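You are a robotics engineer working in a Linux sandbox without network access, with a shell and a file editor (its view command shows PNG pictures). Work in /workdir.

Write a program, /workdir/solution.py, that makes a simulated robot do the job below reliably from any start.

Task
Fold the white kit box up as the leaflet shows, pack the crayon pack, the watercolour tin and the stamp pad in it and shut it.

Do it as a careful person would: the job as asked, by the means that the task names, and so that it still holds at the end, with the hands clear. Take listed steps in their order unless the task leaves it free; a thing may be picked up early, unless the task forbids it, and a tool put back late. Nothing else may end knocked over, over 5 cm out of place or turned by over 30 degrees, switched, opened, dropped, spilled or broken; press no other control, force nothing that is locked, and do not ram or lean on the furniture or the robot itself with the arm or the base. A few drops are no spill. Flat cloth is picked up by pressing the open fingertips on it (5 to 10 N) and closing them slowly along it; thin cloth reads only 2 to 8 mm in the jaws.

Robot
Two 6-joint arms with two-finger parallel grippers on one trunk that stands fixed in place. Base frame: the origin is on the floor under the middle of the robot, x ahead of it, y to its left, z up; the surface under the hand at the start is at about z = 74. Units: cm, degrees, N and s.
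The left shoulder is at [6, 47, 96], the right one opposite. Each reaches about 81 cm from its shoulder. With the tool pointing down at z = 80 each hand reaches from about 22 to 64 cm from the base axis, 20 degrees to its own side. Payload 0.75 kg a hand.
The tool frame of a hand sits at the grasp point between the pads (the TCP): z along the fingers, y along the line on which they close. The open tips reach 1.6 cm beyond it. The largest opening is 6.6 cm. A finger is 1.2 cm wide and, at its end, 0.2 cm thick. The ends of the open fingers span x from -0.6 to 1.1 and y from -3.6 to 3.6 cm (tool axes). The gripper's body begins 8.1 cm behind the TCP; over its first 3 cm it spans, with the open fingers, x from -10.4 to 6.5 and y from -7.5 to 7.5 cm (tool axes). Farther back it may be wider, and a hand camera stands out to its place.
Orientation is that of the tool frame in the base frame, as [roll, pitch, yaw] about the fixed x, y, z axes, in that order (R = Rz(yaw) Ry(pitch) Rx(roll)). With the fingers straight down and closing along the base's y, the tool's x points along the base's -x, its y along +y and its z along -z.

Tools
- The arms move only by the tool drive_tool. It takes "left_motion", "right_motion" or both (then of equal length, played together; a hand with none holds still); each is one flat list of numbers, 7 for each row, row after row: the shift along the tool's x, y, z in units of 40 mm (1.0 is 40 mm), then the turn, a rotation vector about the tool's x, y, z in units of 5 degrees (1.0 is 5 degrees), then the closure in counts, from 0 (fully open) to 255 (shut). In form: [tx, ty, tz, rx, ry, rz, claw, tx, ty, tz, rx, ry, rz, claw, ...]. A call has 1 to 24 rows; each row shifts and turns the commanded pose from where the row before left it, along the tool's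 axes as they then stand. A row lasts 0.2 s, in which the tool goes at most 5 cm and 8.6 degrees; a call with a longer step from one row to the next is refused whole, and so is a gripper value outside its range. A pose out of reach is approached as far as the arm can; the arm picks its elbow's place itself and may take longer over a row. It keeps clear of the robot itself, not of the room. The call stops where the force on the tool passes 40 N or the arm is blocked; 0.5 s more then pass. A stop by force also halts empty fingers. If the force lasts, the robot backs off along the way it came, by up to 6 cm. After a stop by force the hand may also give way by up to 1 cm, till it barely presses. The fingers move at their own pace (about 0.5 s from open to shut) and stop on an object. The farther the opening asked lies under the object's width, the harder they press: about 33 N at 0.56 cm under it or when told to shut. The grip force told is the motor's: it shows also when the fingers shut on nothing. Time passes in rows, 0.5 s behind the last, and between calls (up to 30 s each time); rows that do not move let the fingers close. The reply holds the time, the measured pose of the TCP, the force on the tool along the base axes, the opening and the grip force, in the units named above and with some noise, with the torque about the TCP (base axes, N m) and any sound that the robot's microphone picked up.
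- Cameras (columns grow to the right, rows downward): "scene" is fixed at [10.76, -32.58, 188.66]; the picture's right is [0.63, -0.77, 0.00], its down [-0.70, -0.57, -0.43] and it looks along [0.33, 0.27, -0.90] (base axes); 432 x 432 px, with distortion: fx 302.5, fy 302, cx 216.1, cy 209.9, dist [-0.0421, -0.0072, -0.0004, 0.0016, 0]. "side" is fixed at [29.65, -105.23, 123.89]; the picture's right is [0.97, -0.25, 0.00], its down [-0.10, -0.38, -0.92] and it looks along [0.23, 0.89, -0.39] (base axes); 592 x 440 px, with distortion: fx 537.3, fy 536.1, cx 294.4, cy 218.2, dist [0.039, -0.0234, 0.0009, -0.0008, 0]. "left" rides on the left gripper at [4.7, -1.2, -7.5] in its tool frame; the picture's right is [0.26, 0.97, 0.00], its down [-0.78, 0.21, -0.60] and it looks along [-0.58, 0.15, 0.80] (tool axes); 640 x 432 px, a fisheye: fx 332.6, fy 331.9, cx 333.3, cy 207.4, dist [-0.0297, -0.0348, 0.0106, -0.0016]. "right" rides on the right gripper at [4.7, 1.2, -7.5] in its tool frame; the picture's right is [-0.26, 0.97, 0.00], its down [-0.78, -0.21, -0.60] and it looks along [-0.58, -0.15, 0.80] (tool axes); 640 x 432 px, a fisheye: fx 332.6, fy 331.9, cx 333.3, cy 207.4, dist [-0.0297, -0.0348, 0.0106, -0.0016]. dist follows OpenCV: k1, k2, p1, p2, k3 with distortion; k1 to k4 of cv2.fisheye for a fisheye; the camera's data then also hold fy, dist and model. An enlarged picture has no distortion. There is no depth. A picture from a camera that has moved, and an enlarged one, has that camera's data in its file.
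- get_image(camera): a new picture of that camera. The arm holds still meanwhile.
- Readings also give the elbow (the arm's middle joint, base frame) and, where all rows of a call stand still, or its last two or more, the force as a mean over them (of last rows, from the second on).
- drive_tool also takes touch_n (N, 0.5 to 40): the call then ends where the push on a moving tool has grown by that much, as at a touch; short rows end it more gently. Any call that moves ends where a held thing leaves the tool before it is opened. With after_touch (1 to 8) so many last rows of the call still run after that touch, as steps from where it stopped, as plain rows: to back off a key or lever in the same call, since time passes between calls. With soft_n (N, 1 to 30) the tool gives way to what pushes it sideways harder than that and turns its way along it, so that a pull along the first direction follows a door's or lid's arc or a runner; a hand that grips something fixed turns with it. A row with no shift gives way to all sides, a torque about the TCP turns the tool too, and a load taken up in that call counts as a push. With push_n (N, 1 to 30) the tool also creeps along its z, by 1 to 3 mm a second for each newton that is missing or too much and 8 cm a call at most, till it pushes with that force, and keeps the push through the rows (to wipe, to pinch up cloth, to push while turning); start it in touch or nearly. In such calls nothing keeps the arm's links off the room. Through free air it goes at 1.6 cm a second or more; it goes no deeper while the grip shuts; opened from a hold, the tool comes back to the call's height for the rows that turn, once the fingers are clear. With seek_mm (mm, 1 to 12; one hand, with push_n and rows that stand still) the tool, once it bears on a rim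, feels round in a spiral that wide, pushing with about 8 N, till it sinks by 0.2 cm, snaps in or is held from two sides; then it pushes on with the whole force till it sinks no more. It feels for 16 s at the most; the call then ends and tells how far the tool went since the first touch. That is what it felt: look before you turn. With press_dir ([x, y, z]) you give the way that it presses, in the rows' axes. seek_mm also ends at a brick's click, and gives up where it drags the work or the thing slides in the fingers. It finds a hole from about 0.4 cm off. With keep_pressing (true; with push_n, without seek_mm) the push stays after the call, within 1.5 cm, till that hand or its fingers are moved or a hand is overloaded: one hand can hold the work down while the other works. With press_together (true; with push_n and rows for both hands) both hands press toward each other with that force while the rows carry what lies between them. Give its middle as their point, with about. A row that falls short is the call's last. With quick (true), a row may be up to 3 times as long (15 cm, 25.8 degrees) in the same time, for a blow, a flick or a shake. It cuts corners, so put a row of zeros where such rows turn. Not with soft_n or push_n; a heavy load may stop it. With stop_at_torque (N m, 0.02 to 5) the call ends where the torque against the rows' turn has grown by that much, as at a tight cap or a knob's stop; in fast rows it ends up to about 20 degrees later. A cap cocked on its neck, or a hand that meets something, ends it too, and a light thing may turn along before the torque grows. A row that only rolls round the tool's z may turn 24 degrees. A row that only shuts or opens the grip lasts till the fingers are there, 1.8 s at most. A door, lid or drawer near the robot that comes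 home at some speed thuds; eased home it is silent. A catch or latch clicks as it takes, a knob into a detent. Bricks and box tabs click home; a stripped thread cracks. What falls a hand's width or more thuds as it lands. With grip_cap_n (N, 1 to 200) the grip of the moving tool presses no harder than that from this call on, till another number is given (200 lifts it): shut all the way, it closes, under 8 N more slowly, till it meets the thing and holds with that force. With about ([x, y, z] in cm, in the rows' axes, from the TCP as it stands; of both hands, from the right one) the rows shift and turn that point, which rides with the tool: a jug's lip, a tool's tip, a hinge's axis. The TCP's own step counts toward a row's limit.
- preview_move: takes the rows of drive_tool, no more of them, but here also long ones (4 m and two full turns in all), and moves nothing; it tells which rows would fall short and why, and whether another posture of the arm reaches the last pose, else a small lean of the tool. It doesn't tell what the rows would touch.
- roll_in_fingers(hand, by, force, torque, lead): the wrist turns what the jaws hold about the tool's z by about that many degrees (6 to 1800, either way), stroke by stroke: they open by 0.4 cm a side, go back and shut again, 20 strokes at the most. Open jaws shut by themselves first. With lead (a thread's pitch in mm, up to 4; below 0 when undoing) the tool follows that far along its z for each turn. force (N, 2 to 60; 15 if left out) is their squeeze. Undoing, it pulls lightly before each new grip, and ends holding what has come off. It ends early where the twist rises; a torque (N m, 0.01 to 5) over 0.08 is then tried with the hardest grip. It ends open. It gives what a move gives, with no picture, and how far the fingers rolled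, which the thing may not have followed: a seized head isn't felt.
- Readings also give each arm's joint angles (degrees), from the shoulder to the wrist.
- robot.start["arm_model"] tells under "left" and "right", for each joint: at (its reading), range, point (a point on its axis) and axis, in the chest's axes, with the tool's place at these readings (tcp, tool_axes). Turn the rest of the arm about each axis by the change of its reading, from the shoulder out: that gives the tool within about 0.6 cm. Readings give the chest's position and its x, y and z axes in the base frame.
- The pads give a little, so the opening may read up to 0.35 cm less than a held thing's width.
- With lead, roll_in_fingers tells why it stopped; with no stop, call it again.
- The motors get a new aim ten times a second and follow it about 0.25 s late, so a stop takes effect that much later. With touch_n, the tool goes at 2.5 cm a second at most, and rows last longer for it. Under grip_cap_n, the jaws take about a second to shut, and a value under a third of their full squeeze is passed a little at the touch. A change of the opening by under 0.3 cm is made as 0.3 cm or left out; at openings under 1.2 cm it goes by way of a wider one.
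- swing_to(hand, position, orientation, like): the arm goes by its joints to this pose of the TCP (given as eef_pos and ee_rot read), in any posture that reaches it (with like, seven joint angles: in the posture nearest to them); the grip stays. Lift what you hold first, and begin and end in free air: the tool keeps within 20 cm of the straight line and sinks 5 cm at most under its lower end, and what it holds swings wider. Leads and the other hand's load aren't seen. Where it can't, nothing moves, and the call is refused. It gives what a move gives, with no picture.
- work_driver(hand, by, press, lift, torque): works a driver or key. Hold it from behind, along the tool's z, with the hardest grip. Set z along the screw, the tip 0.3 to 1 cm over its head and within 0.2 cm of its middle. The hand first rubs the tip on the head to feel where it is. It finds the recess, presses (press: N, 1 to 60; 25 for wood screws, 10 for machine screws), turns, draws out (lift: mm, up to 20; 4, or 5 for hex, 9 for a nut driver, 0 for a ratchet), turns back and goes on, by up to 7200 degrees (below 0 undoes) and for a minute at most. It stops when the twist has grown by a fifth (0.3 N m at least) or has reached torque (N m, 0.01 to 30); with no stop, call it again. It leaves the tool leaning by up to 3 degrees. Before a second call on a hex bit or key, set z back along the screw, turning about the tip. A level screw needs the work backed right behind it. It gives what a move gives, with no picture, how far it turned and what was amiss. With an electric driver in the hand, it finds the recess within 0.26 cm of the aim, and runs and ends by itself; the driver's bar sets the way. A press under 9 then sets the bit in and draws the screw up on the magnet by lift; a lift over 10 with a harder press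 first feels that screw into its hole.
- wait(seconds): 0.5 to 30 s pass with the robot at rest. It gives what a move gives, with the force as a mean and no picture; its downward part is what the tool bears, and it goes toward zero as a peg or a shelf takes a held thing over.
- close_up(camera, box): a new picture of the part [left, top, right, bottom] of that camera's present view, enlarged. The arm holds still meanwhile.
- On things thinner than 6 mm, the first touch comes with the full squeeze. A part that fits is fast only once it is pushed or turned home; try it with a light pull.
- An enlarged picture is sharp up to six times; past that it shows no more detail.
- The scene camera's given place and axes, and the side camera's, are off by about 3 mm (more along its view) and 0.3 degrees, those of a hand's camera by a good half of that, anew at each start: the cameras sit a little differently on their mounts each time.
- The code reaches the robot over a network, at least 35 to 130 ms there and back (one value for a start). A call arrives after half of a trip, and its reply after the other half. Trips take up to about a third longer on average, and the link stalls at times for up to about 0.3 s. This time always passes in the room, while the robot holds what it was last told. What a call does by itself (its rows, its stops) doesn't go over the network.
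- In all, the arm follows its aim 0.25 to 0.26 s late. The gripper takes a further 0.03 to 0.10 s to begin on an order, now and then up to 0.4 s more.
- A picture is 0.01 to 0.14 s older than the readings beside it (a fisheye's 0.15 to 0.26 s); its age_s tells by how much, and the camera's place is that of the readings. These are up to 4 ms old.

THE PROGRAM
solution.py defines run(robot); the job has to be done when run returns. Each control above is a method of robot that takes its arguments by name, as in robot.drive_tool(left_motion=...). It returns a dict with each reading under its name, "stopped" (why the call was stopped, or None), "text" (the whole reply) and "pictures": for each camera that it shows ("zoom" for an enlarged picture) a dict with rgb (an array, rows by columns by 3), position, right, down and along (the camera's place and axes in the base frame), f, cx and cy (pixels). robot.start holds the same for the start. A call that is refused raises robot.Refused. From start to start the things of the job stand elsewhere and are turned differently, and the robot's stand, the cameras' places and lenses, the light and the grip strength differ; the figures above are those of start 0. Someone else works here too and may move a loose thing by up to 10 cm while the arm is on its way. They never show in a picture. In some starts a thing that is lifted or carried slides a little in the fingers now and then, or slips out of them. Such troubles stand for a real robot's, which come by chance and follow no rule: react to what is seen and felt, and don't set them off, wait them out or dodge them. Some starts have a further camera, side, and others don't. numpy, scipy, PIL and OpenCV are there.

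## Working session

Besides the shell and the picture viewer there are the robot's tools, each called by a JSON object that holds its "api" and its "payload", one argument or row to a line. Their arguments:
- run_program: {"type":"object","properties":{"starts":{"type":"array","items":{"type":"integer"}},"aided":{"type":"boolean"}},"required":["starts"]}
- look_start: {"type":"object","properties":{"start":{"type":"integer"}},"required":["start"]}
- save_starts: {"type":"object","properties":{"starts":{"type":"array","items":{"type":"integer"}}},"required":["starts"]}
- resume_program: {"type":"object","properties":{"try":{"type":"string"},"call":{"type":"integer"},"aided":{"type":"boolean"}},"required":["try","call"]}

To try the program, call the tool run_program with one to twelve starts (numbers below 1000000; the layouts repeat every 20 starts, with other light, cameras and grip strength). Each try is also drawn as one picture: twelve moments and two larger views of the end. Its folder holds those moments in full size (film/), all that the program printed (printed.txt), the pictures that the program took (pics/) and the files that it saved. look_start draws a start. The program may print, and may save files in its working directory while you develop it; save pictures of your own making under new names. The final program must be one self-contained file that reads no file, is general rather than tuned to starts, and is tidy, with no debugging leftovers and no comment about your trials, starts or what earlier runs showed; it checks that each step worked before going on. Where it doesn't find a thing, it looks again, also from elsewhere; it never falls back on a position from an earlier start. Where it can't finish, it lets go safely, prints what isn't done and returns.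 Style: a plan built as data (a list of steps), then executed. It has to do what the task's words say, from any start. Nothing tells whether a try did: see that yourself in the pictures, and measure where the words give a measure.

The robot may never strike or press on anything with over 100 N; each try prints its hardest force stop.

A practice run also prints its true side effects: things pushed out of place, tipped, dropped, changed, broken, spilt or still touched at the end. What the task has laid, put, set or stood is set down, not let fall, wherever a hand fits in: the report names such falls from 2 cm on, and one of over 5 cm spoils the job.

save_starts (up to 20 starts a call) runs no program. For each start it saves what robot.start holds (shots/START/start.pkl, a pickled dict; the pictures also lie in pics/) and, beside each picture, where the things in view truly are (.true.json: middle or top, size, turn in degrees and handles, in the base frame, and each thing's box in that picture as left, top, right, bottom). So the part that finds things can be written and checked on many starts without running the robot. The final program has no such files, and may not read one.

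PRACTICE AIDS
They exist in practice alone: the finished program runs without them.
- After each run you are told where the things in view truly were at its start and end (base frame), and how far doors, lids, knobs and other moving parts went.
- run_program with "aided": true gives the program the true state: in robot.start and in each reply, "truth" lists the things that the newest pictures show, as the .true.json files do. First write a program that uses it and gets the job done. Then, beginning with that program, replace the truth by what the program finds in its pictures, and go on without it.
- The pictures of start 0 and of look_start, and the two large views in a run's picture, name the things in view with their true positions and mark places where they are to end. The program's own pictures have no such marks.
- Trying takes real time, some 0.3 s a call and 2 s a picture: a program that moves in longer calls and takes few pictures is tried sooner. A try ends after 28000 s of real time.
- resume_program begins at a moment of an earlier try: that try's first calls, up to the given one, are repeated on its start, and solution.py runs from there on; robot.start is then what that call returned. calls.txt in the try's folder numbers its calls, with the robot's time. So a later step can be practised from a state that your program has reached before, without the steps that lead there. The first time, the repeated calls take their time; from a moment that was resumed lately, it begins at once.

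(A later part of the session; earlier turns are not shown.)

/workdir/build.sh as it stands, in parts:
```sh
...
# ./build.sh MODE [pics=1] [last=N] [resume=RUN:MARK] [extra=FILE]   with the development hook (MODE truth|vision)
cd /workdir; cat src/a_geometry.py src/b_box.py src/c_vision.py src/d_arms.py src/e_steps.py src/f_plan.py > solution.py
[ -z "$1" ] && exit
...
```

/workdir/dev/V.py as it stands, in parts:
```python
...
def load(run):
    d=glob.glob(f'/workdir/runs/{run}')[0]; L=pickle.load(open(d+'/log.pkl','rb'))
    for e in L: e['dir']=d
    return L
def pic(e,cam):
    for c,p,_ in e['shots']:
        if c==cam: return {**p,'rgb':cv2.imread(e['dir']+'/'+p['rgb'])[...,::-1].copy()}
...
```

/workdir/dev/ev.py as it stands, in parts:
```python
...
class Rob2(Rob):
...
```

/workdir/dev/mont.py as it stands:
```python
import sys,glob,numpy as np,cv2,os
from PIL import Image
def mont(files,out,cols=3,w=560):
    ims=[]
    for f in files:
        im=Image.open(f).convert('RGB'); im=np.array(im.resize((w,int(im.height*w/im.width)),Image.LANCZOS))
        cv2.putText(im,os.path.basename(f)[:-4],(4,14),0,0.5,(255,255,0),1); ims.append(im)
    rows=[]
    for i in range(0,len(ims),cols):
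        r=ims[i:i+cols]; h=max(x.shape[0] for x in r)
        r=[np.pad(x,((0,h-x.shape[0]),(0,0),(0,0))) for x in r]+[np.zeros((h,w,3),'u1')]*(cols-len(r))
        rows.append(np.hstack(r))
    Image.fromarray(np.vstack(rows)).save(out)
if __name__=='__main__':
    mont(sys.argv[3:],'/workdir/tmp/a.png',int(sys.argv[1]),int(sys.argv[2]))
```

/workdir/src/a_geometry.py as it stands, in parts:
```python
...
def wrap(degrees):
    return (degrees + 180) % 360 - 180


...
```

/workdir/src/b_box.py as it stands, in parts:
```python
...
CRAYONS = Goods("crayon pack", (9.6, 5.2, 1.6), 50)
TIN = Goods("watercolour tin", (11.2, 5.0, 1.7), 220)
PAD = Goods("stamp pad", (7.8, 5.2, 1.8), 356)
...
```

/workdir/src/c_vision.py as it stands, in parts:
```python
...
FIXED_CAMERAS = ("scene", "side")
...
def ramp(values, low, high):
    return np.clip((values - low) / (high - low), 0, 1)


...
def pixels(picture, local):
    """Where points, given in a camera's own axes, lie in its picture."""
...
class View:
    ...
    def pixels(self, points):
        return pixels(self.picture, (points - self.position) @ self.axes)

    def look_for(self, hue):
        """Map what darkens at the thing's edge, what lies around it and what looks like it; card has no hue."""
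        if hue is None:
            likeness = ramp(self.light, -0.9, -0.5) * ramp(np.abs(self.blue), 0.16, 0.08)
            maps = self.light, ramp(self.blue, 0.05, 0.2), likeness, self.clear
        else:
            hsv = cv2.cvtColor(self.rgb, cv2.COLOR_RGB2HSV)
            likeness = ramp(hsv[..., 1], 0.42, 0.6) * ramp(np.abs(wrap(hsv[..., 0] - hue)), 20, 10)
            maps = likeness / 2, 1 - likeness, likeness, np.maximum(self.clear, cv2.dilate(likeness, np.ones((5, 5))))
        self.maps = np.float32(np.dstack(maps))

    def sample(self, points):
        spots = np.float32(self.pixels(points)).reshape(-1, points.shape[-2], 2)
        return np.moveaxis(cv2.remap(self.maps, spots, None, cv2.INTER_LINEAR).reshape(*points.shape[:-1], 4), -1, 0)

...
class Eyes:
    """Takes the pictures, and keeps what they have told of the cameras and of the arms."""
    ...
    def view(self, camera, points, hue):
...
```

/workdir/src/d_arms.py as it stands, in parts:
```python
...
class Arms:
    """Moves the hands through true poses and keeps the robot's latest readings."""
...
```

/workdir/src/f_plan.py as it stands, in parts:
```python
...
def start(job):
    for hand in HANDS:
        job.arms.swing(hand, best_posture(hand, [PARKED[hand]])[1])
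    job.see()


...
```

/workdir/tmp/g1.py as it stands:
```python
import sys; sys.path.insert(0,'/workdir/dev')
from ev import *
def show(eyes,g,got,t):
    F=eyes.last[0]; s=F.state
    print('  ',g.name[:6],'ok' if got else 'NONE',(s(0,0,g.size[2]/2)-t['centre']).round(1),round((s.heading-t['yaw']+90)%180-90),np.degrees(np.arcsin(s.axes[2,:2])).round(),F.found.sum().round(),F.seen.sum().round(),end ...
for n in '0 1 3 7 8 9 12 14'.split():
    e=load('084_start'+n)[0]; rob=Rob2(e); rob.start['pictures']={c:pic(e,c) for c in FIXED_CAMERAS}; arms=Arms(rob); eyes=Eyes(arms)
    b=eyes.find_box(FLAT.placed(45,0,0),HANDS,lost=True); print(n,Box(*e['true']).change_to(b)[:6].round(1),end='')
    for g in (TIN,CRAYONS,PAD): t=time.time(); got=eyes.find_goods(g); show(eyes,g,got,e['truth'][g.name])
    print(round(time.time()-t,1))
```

```bash
cd /workdir; for s in 0 7 8; do echo "#### $s"; awk '/^== raise the front wall/,/^== raise the lid/' runs/084_start$s/out.txt | cut -c1-200 | head -42; done
```

```text
#### 0
== raise the front wall
[295] 343s approach: [36.7 -3.4 74.5] th -25 up [0. 2.] lid=-3
[304] 348s take: [36.6 -3.  74.3] th -26 up [1. 0.] inner=50 | L [ 4.1 15.1  1.7] e[ 0.1 -0.  -0.4] F[ 3 -1  3] w0.18
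[311] 360s approach: [37.2 -2.1 74.3] th 10 up [1. 0.] back=11 | L [ 4.4 15.2  1.4] e[ 0.1 -0.1 -0.1] F[ 0 -1  0] w0.18
[319] 364s raise_front: [37.2 -2.1 74.1] th 10 up [-0. -0.] front=2 | L [ 4.4 15.2  1.6] e[ 0.1 -0.1 -0.1] F[1 0 0] w0.18 | R [-0.1 -1.   0.3] e[-0.   0.  -0.1] F[ 8  6 22] w0.0
[330] 378s carry_out: [37.3 -2.3 74.1] th 9 up [-0.  0.] front=46 near=71 far=72 | L [ 3.3 12.  10.7] e[-0.2 -0.  -0. ] F[-1  2 -5] w3.18 | R [-0.  -1.   0.3] e[ 0.  -0.1 -0.1] F[ 6  5 20] w0.0
== mark 7 call 330 t 378
== roll the inner wall over
[336] 388s approach: [37.3 -2.3 74.1] th 9 up [-0.  0.]  | R [-0.  -1.   0.3] e[ 0.  -0.1 -0.1] F[ 4  4 19] w0.0
[342] 390s roll_over: [37.3 -2.3 74.1] th 9 up [0. 0.] front=71 inner=51 NFE=82 FFE=82 | L [5.6 9.2 8.3] e[ 0.1  0.  -0.3] F[-4  7  4] w0.0 | R [-0.1 -1.   0.4] e[-0.  -0.1 -0. ] F[ 6  3 20] w0.0
[347] 392s roll_over: [37.3 -2.3 74.1] th 9 up [-0. -0.] front=89 inner=60 NFE=96 FFE=96 | L [5.6 6.7 8.1] e[ 0.1  0.1 -0. ] F[-6  7  6] w0.0 | R [-0.1 -1.   0.4] e[-0.  -0.1 -0. ] F[ 4  3 20] w0.0
[352] 393s roll_over: [37.3 -2.3 74.1] th 9 up [ 0. -0.] front=96 top=9 near=72 NFE=111 FFE=113 | L [5.7 5.5 7.7] e[0.2 0.1 0.5] F[-9 14 13] w0.0 | R [-0.1 -1.   0.3] e[-0.  -0.2 -0.1] F[ 4  3 20] w0.
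[357] 394s roll_over: [37.3 -2.3 74.1] th 9 up [-0. -0.] inner=63 | L [6.3 4.8 7.8] e[ 0.8 -0.2  1.4] F[-3  8 14] w0.0 | R [-0.  -1.   0.3] e[-0.  -0.2 -0. ] F[ 4  2 20] w0.0
[363] 399s roll_over: [37.3 -2.3 74.2] th 9 up [ 0. -0.] inner=66 | L [5.6 5.4 7.5] e[ 0.1  0.3 -0.3] F[ 5 -2  8] w0.0 | R [-0.1 -1.   0.3] e[-0.  -0.2 -0. ] F[ 5  3 20] w0.0
[369] 404s roll_over: [37.3 -2.3 74.1] th 9 up [ 0. -0.] inner=70 | L [5.6 5.3 7.4] e[ 0.1  0.2 -0.1] F[-3  4 18] w0.0 | R [-0.1 -1.   0.3] e[-0.  -0.2 -0.1] F[ 4  3 20] w0.0
[374] 406s roll_over: [37.3 -2.3 74.1] th 9 up [ 0. -0.]  | L [5.6 5.3 7.4] e[ 0.1  0.2 -0.2] F[-1  4 17] w0.0
[381] 420s roll_over: [37.3 -2.3 74.1] th 9 up [ 0. -0.] inner=78 near=78 far=77 | L [5.5 5.2 7.2] e[-0.   0.1 -0.4] F[-1  0 15] w0.0
[390] 426s roll_over: [37.3 -2.2 74.1] th 8 up [ 0. -0.] inner=82 near=80 far=80 | L [5.3 4.8 6.9] e[-0.1 -0.1 -0.1] F[ 1 -2 18] w0.0 | R [-5.1  7.2  5.8] e[0.2 0.1 1.4] F[-2 -1 20] w5.58
[397] 430s roll_over: [37.3 -1.6 74.1] th 7 up [ 0. -0.] inner=85 | L [5.  4.4 6.8] e[-0.2 -0.1 -0.1] F[-1  0 17] w0.0 | R [-5.1  7.1  5.7] e[0.4 0.4 2.3] F[ -9 -15  22] w5.08
[404] 434s roll_over: [37.3 -1.1 74.1] th 6 up [-0.  0.] inner=88 near=83 far=83 | L [4.9 3.9 6.5] e[-0.3 -0.2 -0.1] F[-3  0 18] w0.0 | R [-5.1  6.8  5.5] e[0.6 0.6 2.8] F[-10 -16  24] w4.32
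[411] 438s roll_over: [37.3 -0.2 74.1] th 6 up [0. 0.] top=7 inner=96 near=86 NFE=114 far=86 FFE=116 | L [4.7 3.  6. ] e[-0.3 -0.3 -0.2] F[-4  0 17] w0.0 | R [-5.   6.4  5.4] e[0.7 0.8 3.3] F[ -9 -18 
[418] 446s roll_over: [37.3 -0.2 74.1] th 6 up [ 0. -0.] top=5 inner=108 near=90 NFE=109 far=91 FFE=111 | L [4.8 3.1 5.6] e[-0.3 -0.2 -0. ] F[-1  1 26] w0.0 | R [-5.1  7.   5.3] e[0.7 1.4 3.2] F[-2 -4
[424] 452s roll_over: [37.4 -0.3 74.1] th 8 up [ 0. -0.] top=12 inner=140 NFE=90 FFE=90 | L [4.6 3.  5.4] e[-0.4 -0.2 -0.1] F[-1 -3 24] w0.0 | R [-5.4  7.3  4. ] e[0.3 1.5 1.9] F[ 3  9 14] w1.5
[431] 456s roll_over: [37.4 -0.3 74.2] th 8 up [ 0. -0.] top=18 | L [4.6 2.9 5.4] e[-0.4 -0.3 -0. ] F[  6 -11  27] w0.0 | R [-5.5  7.3  3.9] e[0.3 1.5 1.9] F[ 3 10 15] w1.3
[437] 462s roll_over: [37.6 -0.4 74.2] th 9 up [-0. -0.] top=23 inner=135 | L [4.5 2.9 5.4] e[-0.4 -0.3 -0. ] F[ 2 -8 28] w0.0 | R [-5.7  7.2  3. ] e[0.1 1.2 0.9] F[2 8 9] w1.65
[444] 466s roll_over: [37.6 -0.3 74.2] th 10 up [ 0. -1.] top=43 inner=128 | L [4.4 2.7 5.3] e[-0.5 -0.3 -0.1] F[  4 -12  27] w0.0 | R [-5.8  7.4  3. ] e[-0.   1.3  0.9] F[1 5 6] w1.12
[450] 471s roll_over: [37.7 -0.4 74.3] th 11 up [-0. -1.] top=46 inner=121 near=87 far=87 | L [4.4 2.7 5.2] e[-0.5 -0.3 -0.1] F[ 1 -8 32] w0.0 | R [-5.8  7.2  2.5] e[-0.1  1.   0.4] F[-2  2  5] w1.51
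[457] 475s roll_over: [37.8 -0.4 74.4] th 12 up [-0. -2.] top=59 | L [4.3 2.5 5. ] e[-0.5 -0.3 -0.1] F[-1 -8 30] w0.0 | R [-5.9  7.6  2.5] e[-0.2  1.3  0.4] F[ 6 12  6] w0.82
[463] 480s roll_over: [37.9 -0.5 74.5] th 13 up [-0. -3.] top=71 inner=103 | L [4.2 2.6 4.9] e[-0.6 -0.2 -0.1] F[-1 -7 31] w0.0 | R [-5.9  7.4  2.2] e[-0.2  0.9  0.2] F[3 9 4] w1.3
[470] 484s roll_over: [38.  -0.5 74.5] th 13 up [ 0. -2.] inner=109 | L [4.2 2.6 4.9] e[-0.6 -0.3 -0. ] F[ -1 -11  33] w0.0 | R [-5.9  7.6  2.2] e[-0.2  1.   0.2] F[ 5 10  4] w0.85
  [471] TXT heard: click, click
[476] 490s roll_over: [38.  -0.5 74.8] th 14 up [-0. -4.] top=85 inner=96 | L [4.1 2.5 4.5] e[-0.7 -0.1 -0.2] F[-4 -7 35] w0.0 | R [-5.9  7.4  2. ] e[-0.2  0.8  0. ] F[-4 -2  1] w1.53
[483] 493s roll_over: [38.2 -0.6 74.6] th 15 up [ 0. -3.]  | L [4.  2.5 4.7] e[-0.6 -0.2  0. ] F[-1 -8 34] w0.0 | R [-5.9  7.6  2. ] e[-0.2  0.8  0. ] F[1 4 5] w0.89
[496] 513s carry_out: [38.1 -0.2 74.1] th 15 up [0. 0.] 
== mark 8 call 496 t 513
== raise the lid
#### 7
== raise the front wall
[318] 364s approach: [37.9 -3.1 74.4] th -24 up [0. 2.] 
[327] 369s take: [37.8 -3.  74.5] th -25 up [1. 1.]  | L [ 4.1 15.2  1.4] e[ 0.1 -0.1 -0.3] F[-6  2  3] w0.23
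[334] 381s approach: [37.4 -2.  74.2] th 9 up [-0.  0.]  | L [ 4.1 15.3  1.4] e[ 0.2 -0.1  0. ] F[ 2 -2  1] w0.19
[342] 385s raise_front: [37.4 -2.  74.1] th 9 up [ 0. -0.]  | L [ 4.1 15.2  1.4] e[ 0.2 -0.1  0. ] F[2 0 2] w0.19 | R [-0.1 -1.   0.6] e[-0.1  0.1 -0.1] F[ 3  2 19] w0.0
[353] 400s carry_out: [37.5 -2.1 74.1] th 9 up [0. 0.] front=43 near=72 far=71 | L [ 4.1 11.6 10.5] e[-0.1 -0.2 -0.1] F[ 0  1 -5] w3.23 | R [-0.1 -0.9  0.6] e[-0.1  0.  -0.1] F[ 1 -2 24] w0.0
== mark 7 call 353 t 400
== roll the inner wall over
[359] 410s approach: [37.4 -2.1 74.1] th 9 up [0. 0.]  | R [-0.1 -0.9  0.6] e[-0.1  0.  -0.1] F[ 1 -1 24] w0.0
[365] 413s roll_over: [37.5 -2.1 74.1] th 9 up [-0.  0.] front=62 inner=55 NFE=78 FFE=78 | L [5.5 9.2 8.4] e[ 0.   0.1 -0.2] F[-5  6  4] w0.0 | R [-0.1 -0.9  0.6] e[-0.1  0.  -0.1] F[ 2  0 23] w0.0
[370] 414s roll_over: [37.5 -2.1 74.1] th 9 up [-0. -0.] front=78 top=6 inner=67 NFE=85 FFE=85 | L [5.5 6.6 7.9] e[ 0.  -0.  -0.2] F[-5  6  3] w0.0 | R [-0.1 -0.9  0.6] e[-0.1  0.  -0.1] F[ 1 -1 24] w
[375] 416s roll_over: [37.5 -2.1 74.1] th 9 up [-0. -0.] front=90 NFE=101 FFE=102 | L [5.5 5.1 7.5] e[ 0.  -0.2  0.2] F[-7  7  7] w0.0 | R [-0.1 -0.9  0.6] e[-0.1  0.  -0.1] F[ 2  0 23] w0.0
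[380] 417s roll_over: [37.5 -2.1 74.2] th 9 up [-0.  0.] front=96 NFE=111 FFE=112 | L [5.9 4.7 7.1] e[ 0.4 -0.4  0.6] F[-3  5 10] w0.0 | R [-0.1 -0.9  0.6] e[-0.1  0.  -0.1] F[ 1  0 22] w0.0
[386] 422s roll_over: [37.5 -2.1 74.1] th 9 up [-0. -0.] top=9 inner=70 NFE=114 FFE=115 | L [5.6 4.8 6.8] e[ 0.1 -0.2 -0.3] F[ 3 -1 16] w0.0 | R [-0.1 -1.   0.6] e[-0.1  0.  -0.1] F[ 2  0 24] w0.0
[392] 427s roll_over: [37.4 -2.1 74.1] th 9 up [-0.  0.] inner=74 | L [5.5 4.8 6.7] e[ 0.1 -0.2 -0.1] F[-4  3 17] w0.0 | R [-0.1 -0.9  0.6] e[-0.1  0.  -0.1] F[ 1  0 23] w0.0
[397] 429s roll_over: [37.4 -2.1 74.1] th 9 up [-0. -0.]  | L [5.5 4.8 6.7] e[ 0.1 -0.3 -0.2] F[-2  3 17] w0.0
[404] 443s roll_over: [37.4 -2.1 74.1] th 9 up [-0. -0.] inner=81 near=79 far=79 | L [5.4 4.7 6.4] e[-0.1 -0.3 -0.4] F[-2  0 14] w0.0
[412] 448s roll_over: [37.4 -1.9 74.1] th 8 up [-0. -0.] inner=85 | L [5.4 4.6 6.3] e[-0.1 -0.3 -0.1] F[ 3 -4 16] w0.0 | R [-4.9  7.2  5.6] e[0.3 0.  1.2] F[-2 -1 17] w5.62
[419] 452s roll_over: [37.4 -1.4 74.1] th 8 up [-0. -0.] inner=88 near=83 far=83 | L [5.1 4.2 6. ] e[-0.2 -0.3 -0.1] F[-2 -1 19] w0.0 | R [-5.   7.   5.5] e[0.5 0.3 2.1] F[ -8 -12  21] w5.17
[426] 456s roll_over: [37.4 -0.8 74.1] th 6 up [ 0. -0.] inner=92 near=85 far=86 | L [4.9 3.7 5.6] e[-0.2 -0.3 -0.2] F[-2  0 17] w0.0 | R [-5.   6.8  5.3] e[0.6 0.6 2.6] F[ -9 -14  24] w4.41
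[433] 460s roll_over: [37.3 -0.1 74.1] th 5 up [-0. -0.] inner=97 NFE=110 FFE=111 | L [4.8 3.1 5.3] e[-0.3 -0.3 -0. ] F[-2  4 21] w0.0 | R [-5.   6.4  5.3] e[0.8 0.9 3.2] F[ -9 -17  24] w2.96
[440] 465s roll_over: [37.4 -0.2 74.2] th 6 up [-0. -0.] inner=138 near=89 NFE=90 FFE=90 | L [4.6 3.1 5.2] e[-0.4 -0.3 -0. ] F[ 4 -7 25] w0.0 | R [-5.   7.5  5.3] e[0.7 1.7 3.2] F[ 0  1 20] w0.76
[446] 471s roll_over: [37.4 -0.2 74.2] th 6 up [ 0. -0.] front=88 top=12 inner=117 near=86 far=86 | L [4.7 3.2 5.2] e[-0.4 -0.2 -0. ] F[ 1 -2 27] w0.0 | R [-5.   7.4  5.2] e[0.7 1.6 3.1] F[ 1  0 22] w
[453] 475s roll_over: [37.4 -0.2 74.3] th 7 up [ 0. -1.] front=90 top=7 inner=131 | L [4.7 3.  5.1] e[-0.4 -0.2 -0. ] F[-1 -5 28] w0.0 | R [-5.   7.4  5.3] e[0.7 1.7 3.2] F[-3 -3 20] w0.99
[459] 480s roll_over: [37.4 -0.1 74.3] th 7 up [-0. -1.] top=12 | L [4.6 2.9 5. ] e[-0.5 -0.2 -0.1] F[ 2 -9 27] w0.0 | R [-5.1  7.1  4.5] e[0.6 1.4 2.5] F[ 0  1 16] w1.6
[466] 483s roll_over: [37.4 -0.1 74.2] th 7 up [-0. -1.] top=14 | L [4.6 2.9 5.1] e[-0.5 -0.3  0. ] F[  6 -11  29] w0.0 | R [-5.1  7.2  4.5] e[0.6 1.5 2.4] F[-4 -4 16] w1.44
[472] 488s roll_over: [37.4 -0.1 74.2] th 7 up [ 0. -1.]  | L [4.6 2.9 5.1] e[-0.5 -0.2  0. ] F[  4 -10  31] w0.0 | R [-5.1  7.2  4.5] e[0.6 1.5 2.4] F[-1  0 15] w1.37
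[479] 492s roll_over: [37.4 -0.  74.2] th 7 up [ 0. -1.]  | L [4.6 2.9 5.1] e[-0.5 -0.2 -0. ] F[ 2 -9 31] w0.0 | R [-5.1  7.2  4.5] e[0.6 1.5 2.4] F[ 0  1 16] w1.33
[485] 498s roll_over: [37.5 -0.  74.3] th 8 up [ 0. -1.] top=27 inner=129 | L [4.5 2.7 5. ] e[-0.6 -0.3 -0.1] F[  2 -10  29] w0.0 | R [-5.5  7.   3.1] e[0.2 1.3 1.1] F[-1  1  6] w1.79
[492] 502s roll_over: [37.5 -0.  74.3] th 9 up [ 0. -1.] top=38 inner=127 | L [4.4 2.6 4.8] e[-0.7 -0.2 -0. ] F[  3 -12  32] w0.0 | R [-5.5  7.2  3.2] e[0.1 1.4 1.1] F[0 4 6] w1.41
[498] 507s roll_over: [37.7 -0.1 74.6] th 10 up [ 0. -3.] top=42 inner=124 | L [4.3 2.6 4.7] e[-0.8 -0.2 -0.1] F[  1 -10  35] w0.0 | R [-5.5  7.2  2.4] e[0.1 1.1 0.4] F[3 9 5] w1.6
[505] 512s roll_over: [37.9 -0.3 75. ] th 12 up [-0. -6.] top=60 inner=120 | L [4.1 2.4 4.3] e[-0.9 -0.2 -0.1] F[-5 -6 32] w0.0 | R [-5.5  7.6  2.4] e[0.  1.2 0.5] F[10 19  8] w0.91
[511] 517s roll_over: [38.2 -0.4 75.2] th 14 up [ 0. -7.] top=70 inner=105 | L [3.9 2.4 4. ] e[-0.8 -0.1 -0.2] F[-1 -8 35] w0.0 | R [-5.6  7.4  2.1] e[-0.   0.7  0.1] F[-1  0  3] w1.44
[518] 522s roll_over: [38.2 -0.5 75.2] th 15 up [-0. -7.] inner=108 | L [3.9 2.4 4. ] e[-0.9 -0.2 -0. ] F[-5 -6 34] w0.0 | R [-5.6  7.6  2.1] e[-0.   0.8  0.1] F[-3 -3  2] w1.03
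  [519] TXT heard: click, click
[524] 527s roll_over: [38.3 -0.4 75.3] th 15 up [-0. -8.] top=87 inner=94 | L [3.9 2.4 3.8] e[-0.9 -0.2 -0.2] F[-4 -7 32] w0.0 | R [-5.6  7.5  1.8] e[-0.   0.6 -0.1] F[4 6 4] w1.48
[531] 531s roll_over: [38.4 -0.5 75.1] th 16 up [ 0. -7.]  | L [3.8 2.3 3.9] e[-0.9 -0.3 -0. ] F[-6 -5 34] w0.0 | R [-5.6  7.6  1.8] e[-0.1  0.6 -0.1] F[2 4 5] w1.03
[544] 551s carry_out: [38.4  0.1 74.1] th 15 up [0. 0.] 
== mark 8 call 544 t 551
== raise the lid
#### 8
== raise the front wall
[294] 344s approach: [37.8 -2.9 74.5] th -23 up [-0.  2.] 
[303] 349s take: [37.8 -2.7 74.4] th -23 up [-0.  1.]  | L [ 3.9 15.3  1.5] e[-0.2  0.1 -0.4] F[ 2 -1  2] w0.18
[310] 360s approach: [38.5 -2.3 74.2] th 13 up [-0.  0.] top=1 inner=49 | L [ 3.7 15.5  1.4] e[ 0.  -0.1  0. ] F[ 2 -2  0] w0.18
[318] 364s raise_front: [38.5 -2.3 74.1] th 13 up [0. 0.]  | L [ 3.7 15.5  1.5] e[ 0.  -0.1  0. ] F[ 1 -2  1] w0.18 | R [ 0.2 -1.   0.1] e[ 0.2  0.  -0. ] F[ 6  6 17] w0.0
[329] 379s carry_out: [38.3 -2.3 74.1] th 13 up [-0.  0.] front=38 top=4 inner=47 near=70 far=70 | R [ 0.2 -1.   0.1] e[-0.   0.1 -0.1] F[ 5  4 22] w0.0
== mark 7 call 329 t 379
== roll the inner wall over
[335] 389s approach: [38.3 -2.3 74.1] th 13 up [-0.  0.]  | R [ 0.2 -1.   0.1] e[-0.   0.  -0.1] F[ 4  4 22] w0.0
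[341] 392s roll_over: [38.3 -2.3 74.1] th 13 up [ 0. -0.] front=59 inner=55 NFE=76 FFE=77 | L [5.6 9.5 8.4] e[ 0.1  0.3 -0.2] F[-5  6  3] w0.0 | R [ 0.2 -1.   0.1] e[-0.   0.  -0.1] F[ 3  3 21] w0.0
[346] 394s roll_over: [38.3 -2.3 74.1] th 13 up [-0.  0.] front=74 top=7 inner=67 NFE=83 FFE=83 | L [5.6 6.9 8. ] e[ 0.1  0.2 -0.1] F[-4  7  4] w0.0 | R [ 0.2 -1.   0.1] e[-0.   0.  -0.1] F[ 3  3 21] 
[351] 395s roll_over: [38.3 -2.3 74.1] th 13 up [-0. -0.] front=85 NFE=96 FFE=96 | L [5.6 5.4 7.6] e[0.1 0.  0.3] F[-4  8  6] w0.0 | R [ 0.2 -1.   0.1] e[-0.  0. -0.] F[ 3  4 21] w0.0
[356] 396s roll_over: [38.3 -2.3 74.1] th 13 up [-0. -0.] front=94 near=72 NFE=110 far=72 FFE=110 | L [5.6 5.  7.1] e[ 0.2 -0.1  0.6] F[-4  7  8] w0.0 | R [ 0.2 -1.   0.1] e[-0.  0. -0.] F[ 3  3 21] w
[362] 401s roll_over: [38.3 -2.3 74.1] th 13 up [-0.  0.] front=96 top=10 near=74 NFE=116 far=74 FFE=116 | L [5.3 5.3 6.6] e[-0.2  0.3 -0.4] F[ 3 -1 16] w0.0 | R [ 0.2 -1.   0.1] e[-0.   0.  -0.1] F[ 
[368] 406s roll_over: [38.3 -2.3 74.1] th 13 up [-0.  0.] inner=70 | L [5.4 5.3 6.6] e[-0.1  0.2 -0. ] F[-3  5 16] w0.0 | R [ 0.2 -1.   0.1] e[-0. -0. -0.] F[ 3  3 22] w0.0
[373] 408s roll_over: [38.3 -2.3 74.1] th 13 up [-0.  0.]  | L [5.4 5.2 6.6] e[-0.1  0.2 -0. ] F[-2  4 16] w0.0
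[380] 422s roll_over: [38.3 -2.3 74.1] th 13 up [0. 0.] inner=75 | L [5.3 5.2 6.5] e[-0.2  0.1 -0.1] F[ 0  1 15] w0.0
[389] 428s roll_over: [38.3 -2.2 74.1] th 13 up [-0. -0.] inner=80 near=79 far=79 | L [5.1 5.  6.3] e[-0.3  0.1 -0.1] F[-1  0 17] w0.0 | R [-5.3  7.1  5.8] e[ 0.1 -0.   1.4] F[-10 -14  21] w5.58
[396] 431s roll_over: [38.3 -1.4 74.1] th 11 up [-0.  0.] inner=82 | L [4.6 4.5 6.2] e[-0.4  0.1 -0.1] F[-3  1 16] w0.0 | R [-5.3  6.9  5.8] e[0.4 0.5 2.4] F[-13 -17  23] w5.09
[403] 435s roll_over: [38.4 -0.9 74.1] th 11 up [-0.  0.] inner=86 near=82 far=82 | L [4.6 4.  6. ] e[-0.3  0.1 -0.1] F[-2  0 17] w0.0 | R [-5.4  6.6  5.6] e[0.5 0.6 2.9] F[-11 -15  26] w4.28
[410] 439s roll_over: [38.4 -0.3 74.1] th 10 up [-0. -0.] inner=90 near=85 far=85 | L [4.3 3.5 5.6] e[-0.3  0.1 -0.2] F[-2  0 15] w0.0 | R [-5.3  6.6  5.5] e[0.8 1.  3.4] F[ -8 -11  26] w2.99
[417] 444s roll_over: [38.5 -0.4 74.1] th 11 up [0. 0.] top=15 | L [4.2 3.5 5.4] e[-0.5  0.  -0.1] F[ 1 -5 19] w0.0 | R [-5.3  7.7  5.9] e[0.9 1.9 3.9] F[-4 -4 23] w0.0
[423] 449s roll_over: [38.8  0.5 74.1] th 14 up [-0. -0.] inner=92 near=89 far=88 | L [3.8 2.7 4.9] e[-0.6  0.3 -0.6] F[ 2 -5 18] w0.0 | R [-5.3  7.2  5.8] e[1.  1.8 3.7] F[ 1  3 26] w1.46
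[430] 453s roll_over: [38.9  0.5 74.3] th 15 up [ 0. -1.] front=88 top=71 inner=81 NFE=89 FFE=89 | L [3.6 2.5 4.4] e[-0.7  0.3 -0.3] F[-4  1 27] w0.0 | R [-5.7  5.7  2.4] e[0.6 0.3 0.4] F[ 1 -2  4] w0
[436] 458s roll_over: [38.4  0.9 74.2] th 12 up [ 0. -0.] top=80 inner=72 | L [3.9 2.3 4.4] e[-0.7  0.3 -0.5] F[-2  0 26] w0.0 | R [-5.9  4.8  2.1] e[0.3 0.2 0. ] F[-4 -9  2] w1.39
[443] 462s roll_over: [38.4  0.9 74.2] th 12 up [-0. -0.] inner=63 | L [3.9 2.3 4.4] e[-0.7  0.2  0. ] F[-3  3 35] w0.0 | R [-5.9  4.8  1.9] e[ 0.3  0.2 -0.1] F[1 2 2] w0.0
[449] 467s roll_over: [38.3  1.  74.2] th 11 up [-0. -0.] inner=68 | L [3.9 2.2 4.3] e[-0.7  0.2  0. ] F[-4  3 35] w0.0 | R [-5.9  4.7  1.9] e[ 0.2  0.2 -0.2] F[-5 -9  3] w1.39
[456] 471s roll_over: [38.3  1.  74.2] th 11 up [-0. -0.] inner=60 | L [3.9 2.2 4.3] e[-0.7  0.2 -0. ] F[-7  4 35] w0.0 | R [-6.   4.7  1.8] e[ 0.1  0.2 -0.3] F[0 1 2] w0.0
[462] 476s roll_over: [38.3  1.  74.2] th 11 up [-0. -0.] inner=67 | L [4.  2.1 4.3] e[-0.6  0.1 -0. ] F[-5  3 35] w0.0 | R [-6.   4.6  1.7] e[ 0.1  0.2 -0.3] F[-2 -6  2] w1.39
  [464] TXT stopped in row 1 (left hand): the force on the tool passed its limit at 40 N (the readings are from after the stop); the commanded pose is now the measured one
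roll the inner wall over: stopped in row 1 (left hand): the force on the tool passed its limit at 40 N 
[477] 497s carry_out: [38.4  1.1 74.1] th 9 up [-0.  0.] front=54 top=50 inner=50 near=78 NFE=79 FFE=79
[483] 505s approach: [38.4  1.1 74.1] th 9 up [-0.  0.] far=78
[492] 511s take: [38.4  1.1 74.2] th 9 up [-0.  0.]  | L [10.  -0.   3.1] e[-0. -0. -0.] F[ 12 -10   2] w0.18
[502] 525s bring: [38.1 -2.  74.2] th 12 up [-0.  0.] 
[507] 530s approach: [38.1 -2.  74.2] th 12 up [-0.  0.]  | L [ 5.5 10.3  6.9] e[-0. -0. -0.] F[-4  5  4] w0.0
[513] 532s roll_over: [38.1 -2.  74.2] th 12 up [-0.  0.] 
[518] 534s roll_over: [38.1 -2.  74.2] th 12 up [-0.  0.]  | L [5.6 6.7 7.8] e[ 0.1  0.1 -0.2] F[-5  6  4] w0.0
[523] 536s roll_over: [38.1 -2.  74.1] th 11 up [-0.  0.] front=63 NFE=91 FFE=90 | L [5.6 5.4 7.4] e[ 0.1 -0.   0.1] F[-4  5  6] w0.0
[528] 537s roll_over: [38.1 -2.  74.1] th 12 up [-0. -0.] front=72 NFE=104 FFE=104 | L [5.7 4.9 6.8] e[ 0.2 -0.2  0.3] F[-4  6  8] w0.0
[534] 541s roll_over: [38.1 -2.  74.1] th 11 up [ 0. -0.] front=87 near=86 NFE=128 far=86 FFE=127 | L [5.1 5.1 6. ] e[-0.4  0.1 -0.8] F[ 3 -3 14] w0.0
[540] 546s roll_over: [38.1 -2.  74.1] th 12 up [-0.  0.] near=88 NFE=130 far=88 FFE=130 | L [5.2 4.7 5.9] e[-0.2 -0.3 -0.1] F[-2  0 14] w0.0
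```

```bash
cd /workdir; python3 - <<'E'
import sys; sys.path.insert(0,'dev')
from V import *
for e in load('083*'):
    if e['caller']=='find': print(e['n'],e['goods'],[c for c,_,_ in e['shots']],e['hands'])
E
cat dev/raw.py
```

```text
702 watercolour tin ['scene', 'side'] []
707 watercolour tin ['scene', 'side', 'left'] ['left']
723 watercolour tin ['scene', 'side', 'left'] ['left']
725 crayon pack ['scene', 'side', 'left', 'scene', 'side'] []
729 crayon pack ['scene', 'side', 'left'] ['left']
746 crayon pack ['scene', 'side', 'left'] ['left']
748 stamp pad ['scene', 'side', 'left', 'scene', 'side'] []
752 stamp pad ['scene', 'side', 'left'] ['left']
769 stamp pad ['scene', 'side', 'left'] ['left']
"""raw pictures of log entries: python3 dev/raw.py RUN:N[:cams] ..."""
import sys,glob,pickle,os
fs=[]
for a in sys.argv[1:]:
    r,n,*c=a.split(':'); d=glob.glob(f'/workdir/runs/{r}*')[0]; L=pickle.load(open(d+'/log.pkl','rb'))
    e=min(L,key=lambda e:abs(e['n']-int(n)))
    fs+=[d+'/'+p['rgb'] for cam,p,_ in e['shots'] if not c or cam in c[0]]
os.system(f'python3 /workdir/dev/mont.py {4 if len(fs)>6 else 3 if len(fs)>4 else 2} {480 if len(fs)>6 else 600 if len(fs)>4 else 800} '+' '.join(fs))
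```

```bash
cd /workdir; python3 dev/raw.py 083:707 083:769
```

```text
(no output)
```

View /workdir/tmp/a.png

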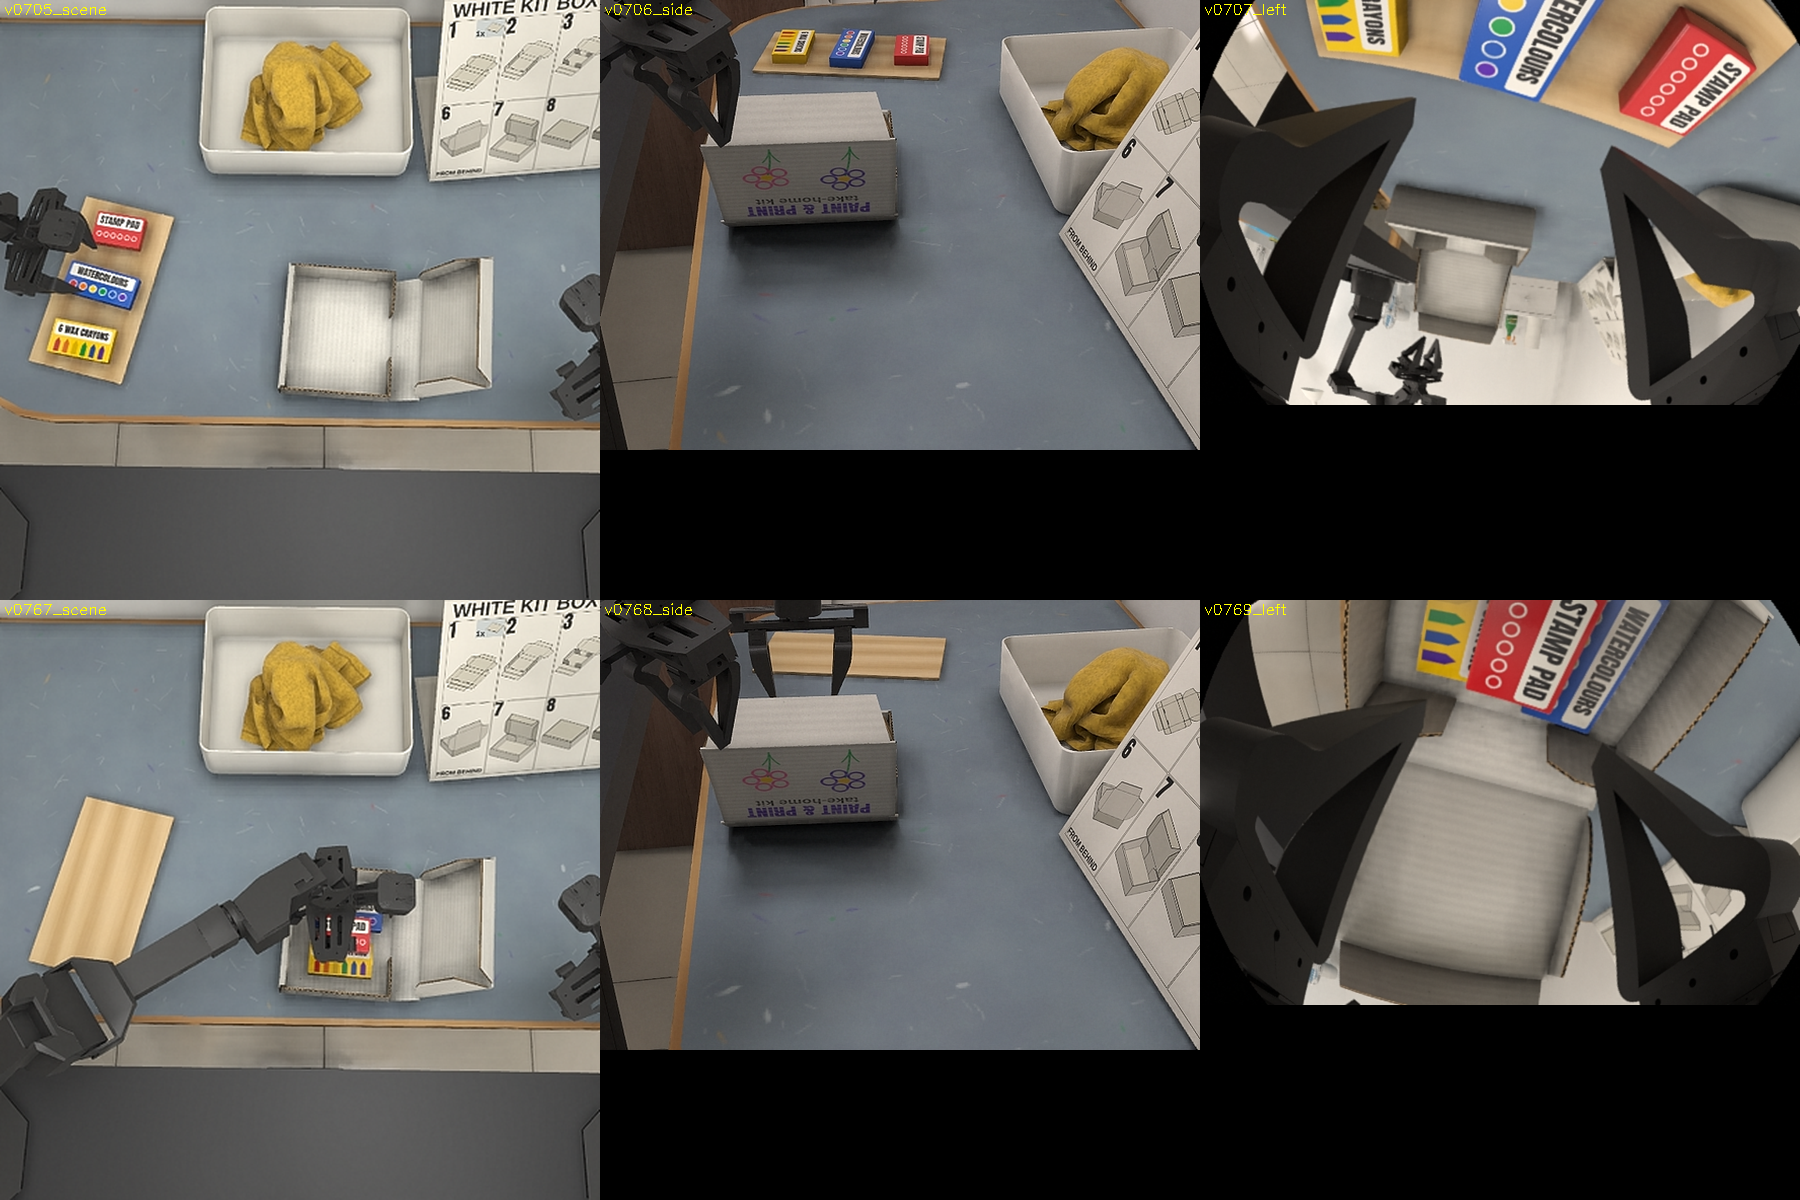

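```bash
cd /workdir; python3 - <<'E'
import re
p='src/c_vision.py'; s=open(p).read()
old=s[s.index("            hsv = cv2.cvtColor(self.rgb"):s.index("        self.maps = np.float32")]
new='''            hsv = cv2.cvtColor(self.rgb, cv2.COLOR_RGB2HSV)
            likeness = ramp(hsv[..., 1], 0.38, 0.52) * ramp(np.abs(wrap(hsv[..., 0] - hue)), 20, 10) * (self.light > -2.6)
            labels = np.zeros(likeness.shape, np.float32)
            for patch in cv2.findContours(np.uint8(likeness > 0.5), cv2.RETR_EXTERNAL, cv2.CHAIN_APPROX_SIMPLE)[0]:
                cv2.fillConvexPoly(labels, cv2.convexHull(patch), 1)
            likeness = np.maximum(likeness, labels)
            maps = likeness / 2, 1 - likeness, likeness, np.maximum(self.clear, cv2.dilate(likeness, np.ones((5, 5))))
'''
s=s.replace(old,new); open(p,'w').write(s)
E
cat > tmp/g2.py <<'E'
import sys; sys.path.insert(0,'/workdir/dev')
from ev import *
ims=[]
for n in '0 1 3 7 8 9 12 14'.split():
    e=load('084_start'+n)[0]; rob=Rob2(e); rob.start['pictures']={c:pic(e,c) for c in FIXED_CAMERAS}; arms=Arms(rob); eyes=Eyes(arms)
    row=[]
    for cam in FIXED_CAMERAS:
        vs=[eyes.view(cam,np.zeros((1,3)),g.hue) for g in (TIN,CRAYONS,PAD)]; v=vs[0]
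        c=np.mean([e['truth'][g.name]['centre'] for g in (TIN,CRAYONS,PAD)],0); q=v.pixels(c); r=16*v.picture['f']/np.linalg.norm(c-v.position)
        cut=lambda im: cv2.warpAffine(im,np.array([[110/r,0,110-q[0]*110/r],[0,110/r,110-q[1]*110/r]]),(220,220))
        row+=[cut(v.picture['rgb'][...,::-1].copy()),cut(np.uint8(255*np.dstack([x.maps[...,2] for x in vs])))]
    ims.append(np.hstack(row))
cv2.imwrite('/workdir/tmp/a.png',np.vstack([np.hstack(ims[i:i+2]) for i in range(0,8,2)]))
E
python3 tmp/g1.py; python3 tmp/g2.py
```

```text
0 [-0.2 -0.   0.   0.1 -0.4  0. ]   waterc ok [-0.   0.1 -0.1] 0 [3. 2.] 20.0 25.0   crayon ok [-0.2 -0.1  0.1] 0 [-4.  0.] 18.0 22.0   stamp  ok [-0.1 -0.1  0. ] -1 [1. 3.] 18.0 22.00.3
1 [ 0.2  0.1  0.  -0.1 -0.1 -0.3]   waterc ok [ 0.5  0.2 -0.2] -2 [4. 5.] 18.0 25.0   crayon ok [ 0.2  0.1 -0. ] 1 [-1.  1.] 20.0 23.0   stamp  ok [ 0.4  0.1 -0.1] -3 [4. 3.] 15.0 19.00.4
3 [-0.3 -0.3  0.   0.1 -0.5 -0. ]   waterc ok [-0.3 -0.3  0.1] -2 [1. 1.] 16.0 21.0   crayon ok [-0.3 -0.5  0.1] 1 [-0. -1.] 22.0 22.0   stamp  ok [-0.4 -0.4  0.1] -3 [ 1. -1.] 18.0 24.00.3
7 [-0.4 -0.2  0.  -0.1  0.   0.1]   waterc ok [-0.5 -0.5 -0.3] 0 [ 4. -5.] 22.0 27.0   crayon ok [-0.  -0.4 -0.2] 0 [ 1. -5.] 19.0 22.0   stamp  ok [-0.3 -0.5 -0.1] -3 [ 4. -7.] 23.0 25.00.3
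8 [-0.2  0.2  0.   0.1 -0.1  0.1]   waterc ok [ 0.1 -0.1 -0.4] 3 [ -4. -10.] 25.0 31.0   crayon ok [ 0.  -0.2 -0.2] 0 [1. 1.] 19.0 19.0   stamp  ok [-0.1 -0.  -0.2] 2 [-3. -3.] 18.0 23.00.4
9 [-0.   0.1  0.1  0.1  0.1  0.2]   waterc NONE [-1.3 -0.  -0. ] 12 [ 3. -7.] 17.0 29.0   crayon ok [-0.3 -0.  -0. ] 2 [ 0. -2.] 17.0 20.0   stamp  ok [-0.2  0.  -0.1] -3 [5. 1.] 20.0 22.00.3
12 [-0.4 -0.   0.  -0.2 -0.   0.1]   waterc ok [-0.4 -0.1 -0.2] -3 [  5. -10.] 25.0 29.0   crayon ok [-0.6 -0.2 -0.1] 2 [ 1. -4.] 25.0 28.0   stamp  ok [-0.5 -0.  -0.1] -4 [ 4. -6.] 22.0 25.00.3
14 [-0.2  0.6  0.  -0.   0.   0. ]   waterc ok [-0.3  0.8 -0.1] -1 [4. 4.] 20.0 25.0   crayon ok [-0.5  0.4  0.1] 1 [-2.  4.] 19.0 23.0   stamp  ok [-0.3  0.8 -0.2] -3 [ 4. -2.] 14.0 18.00.3
```

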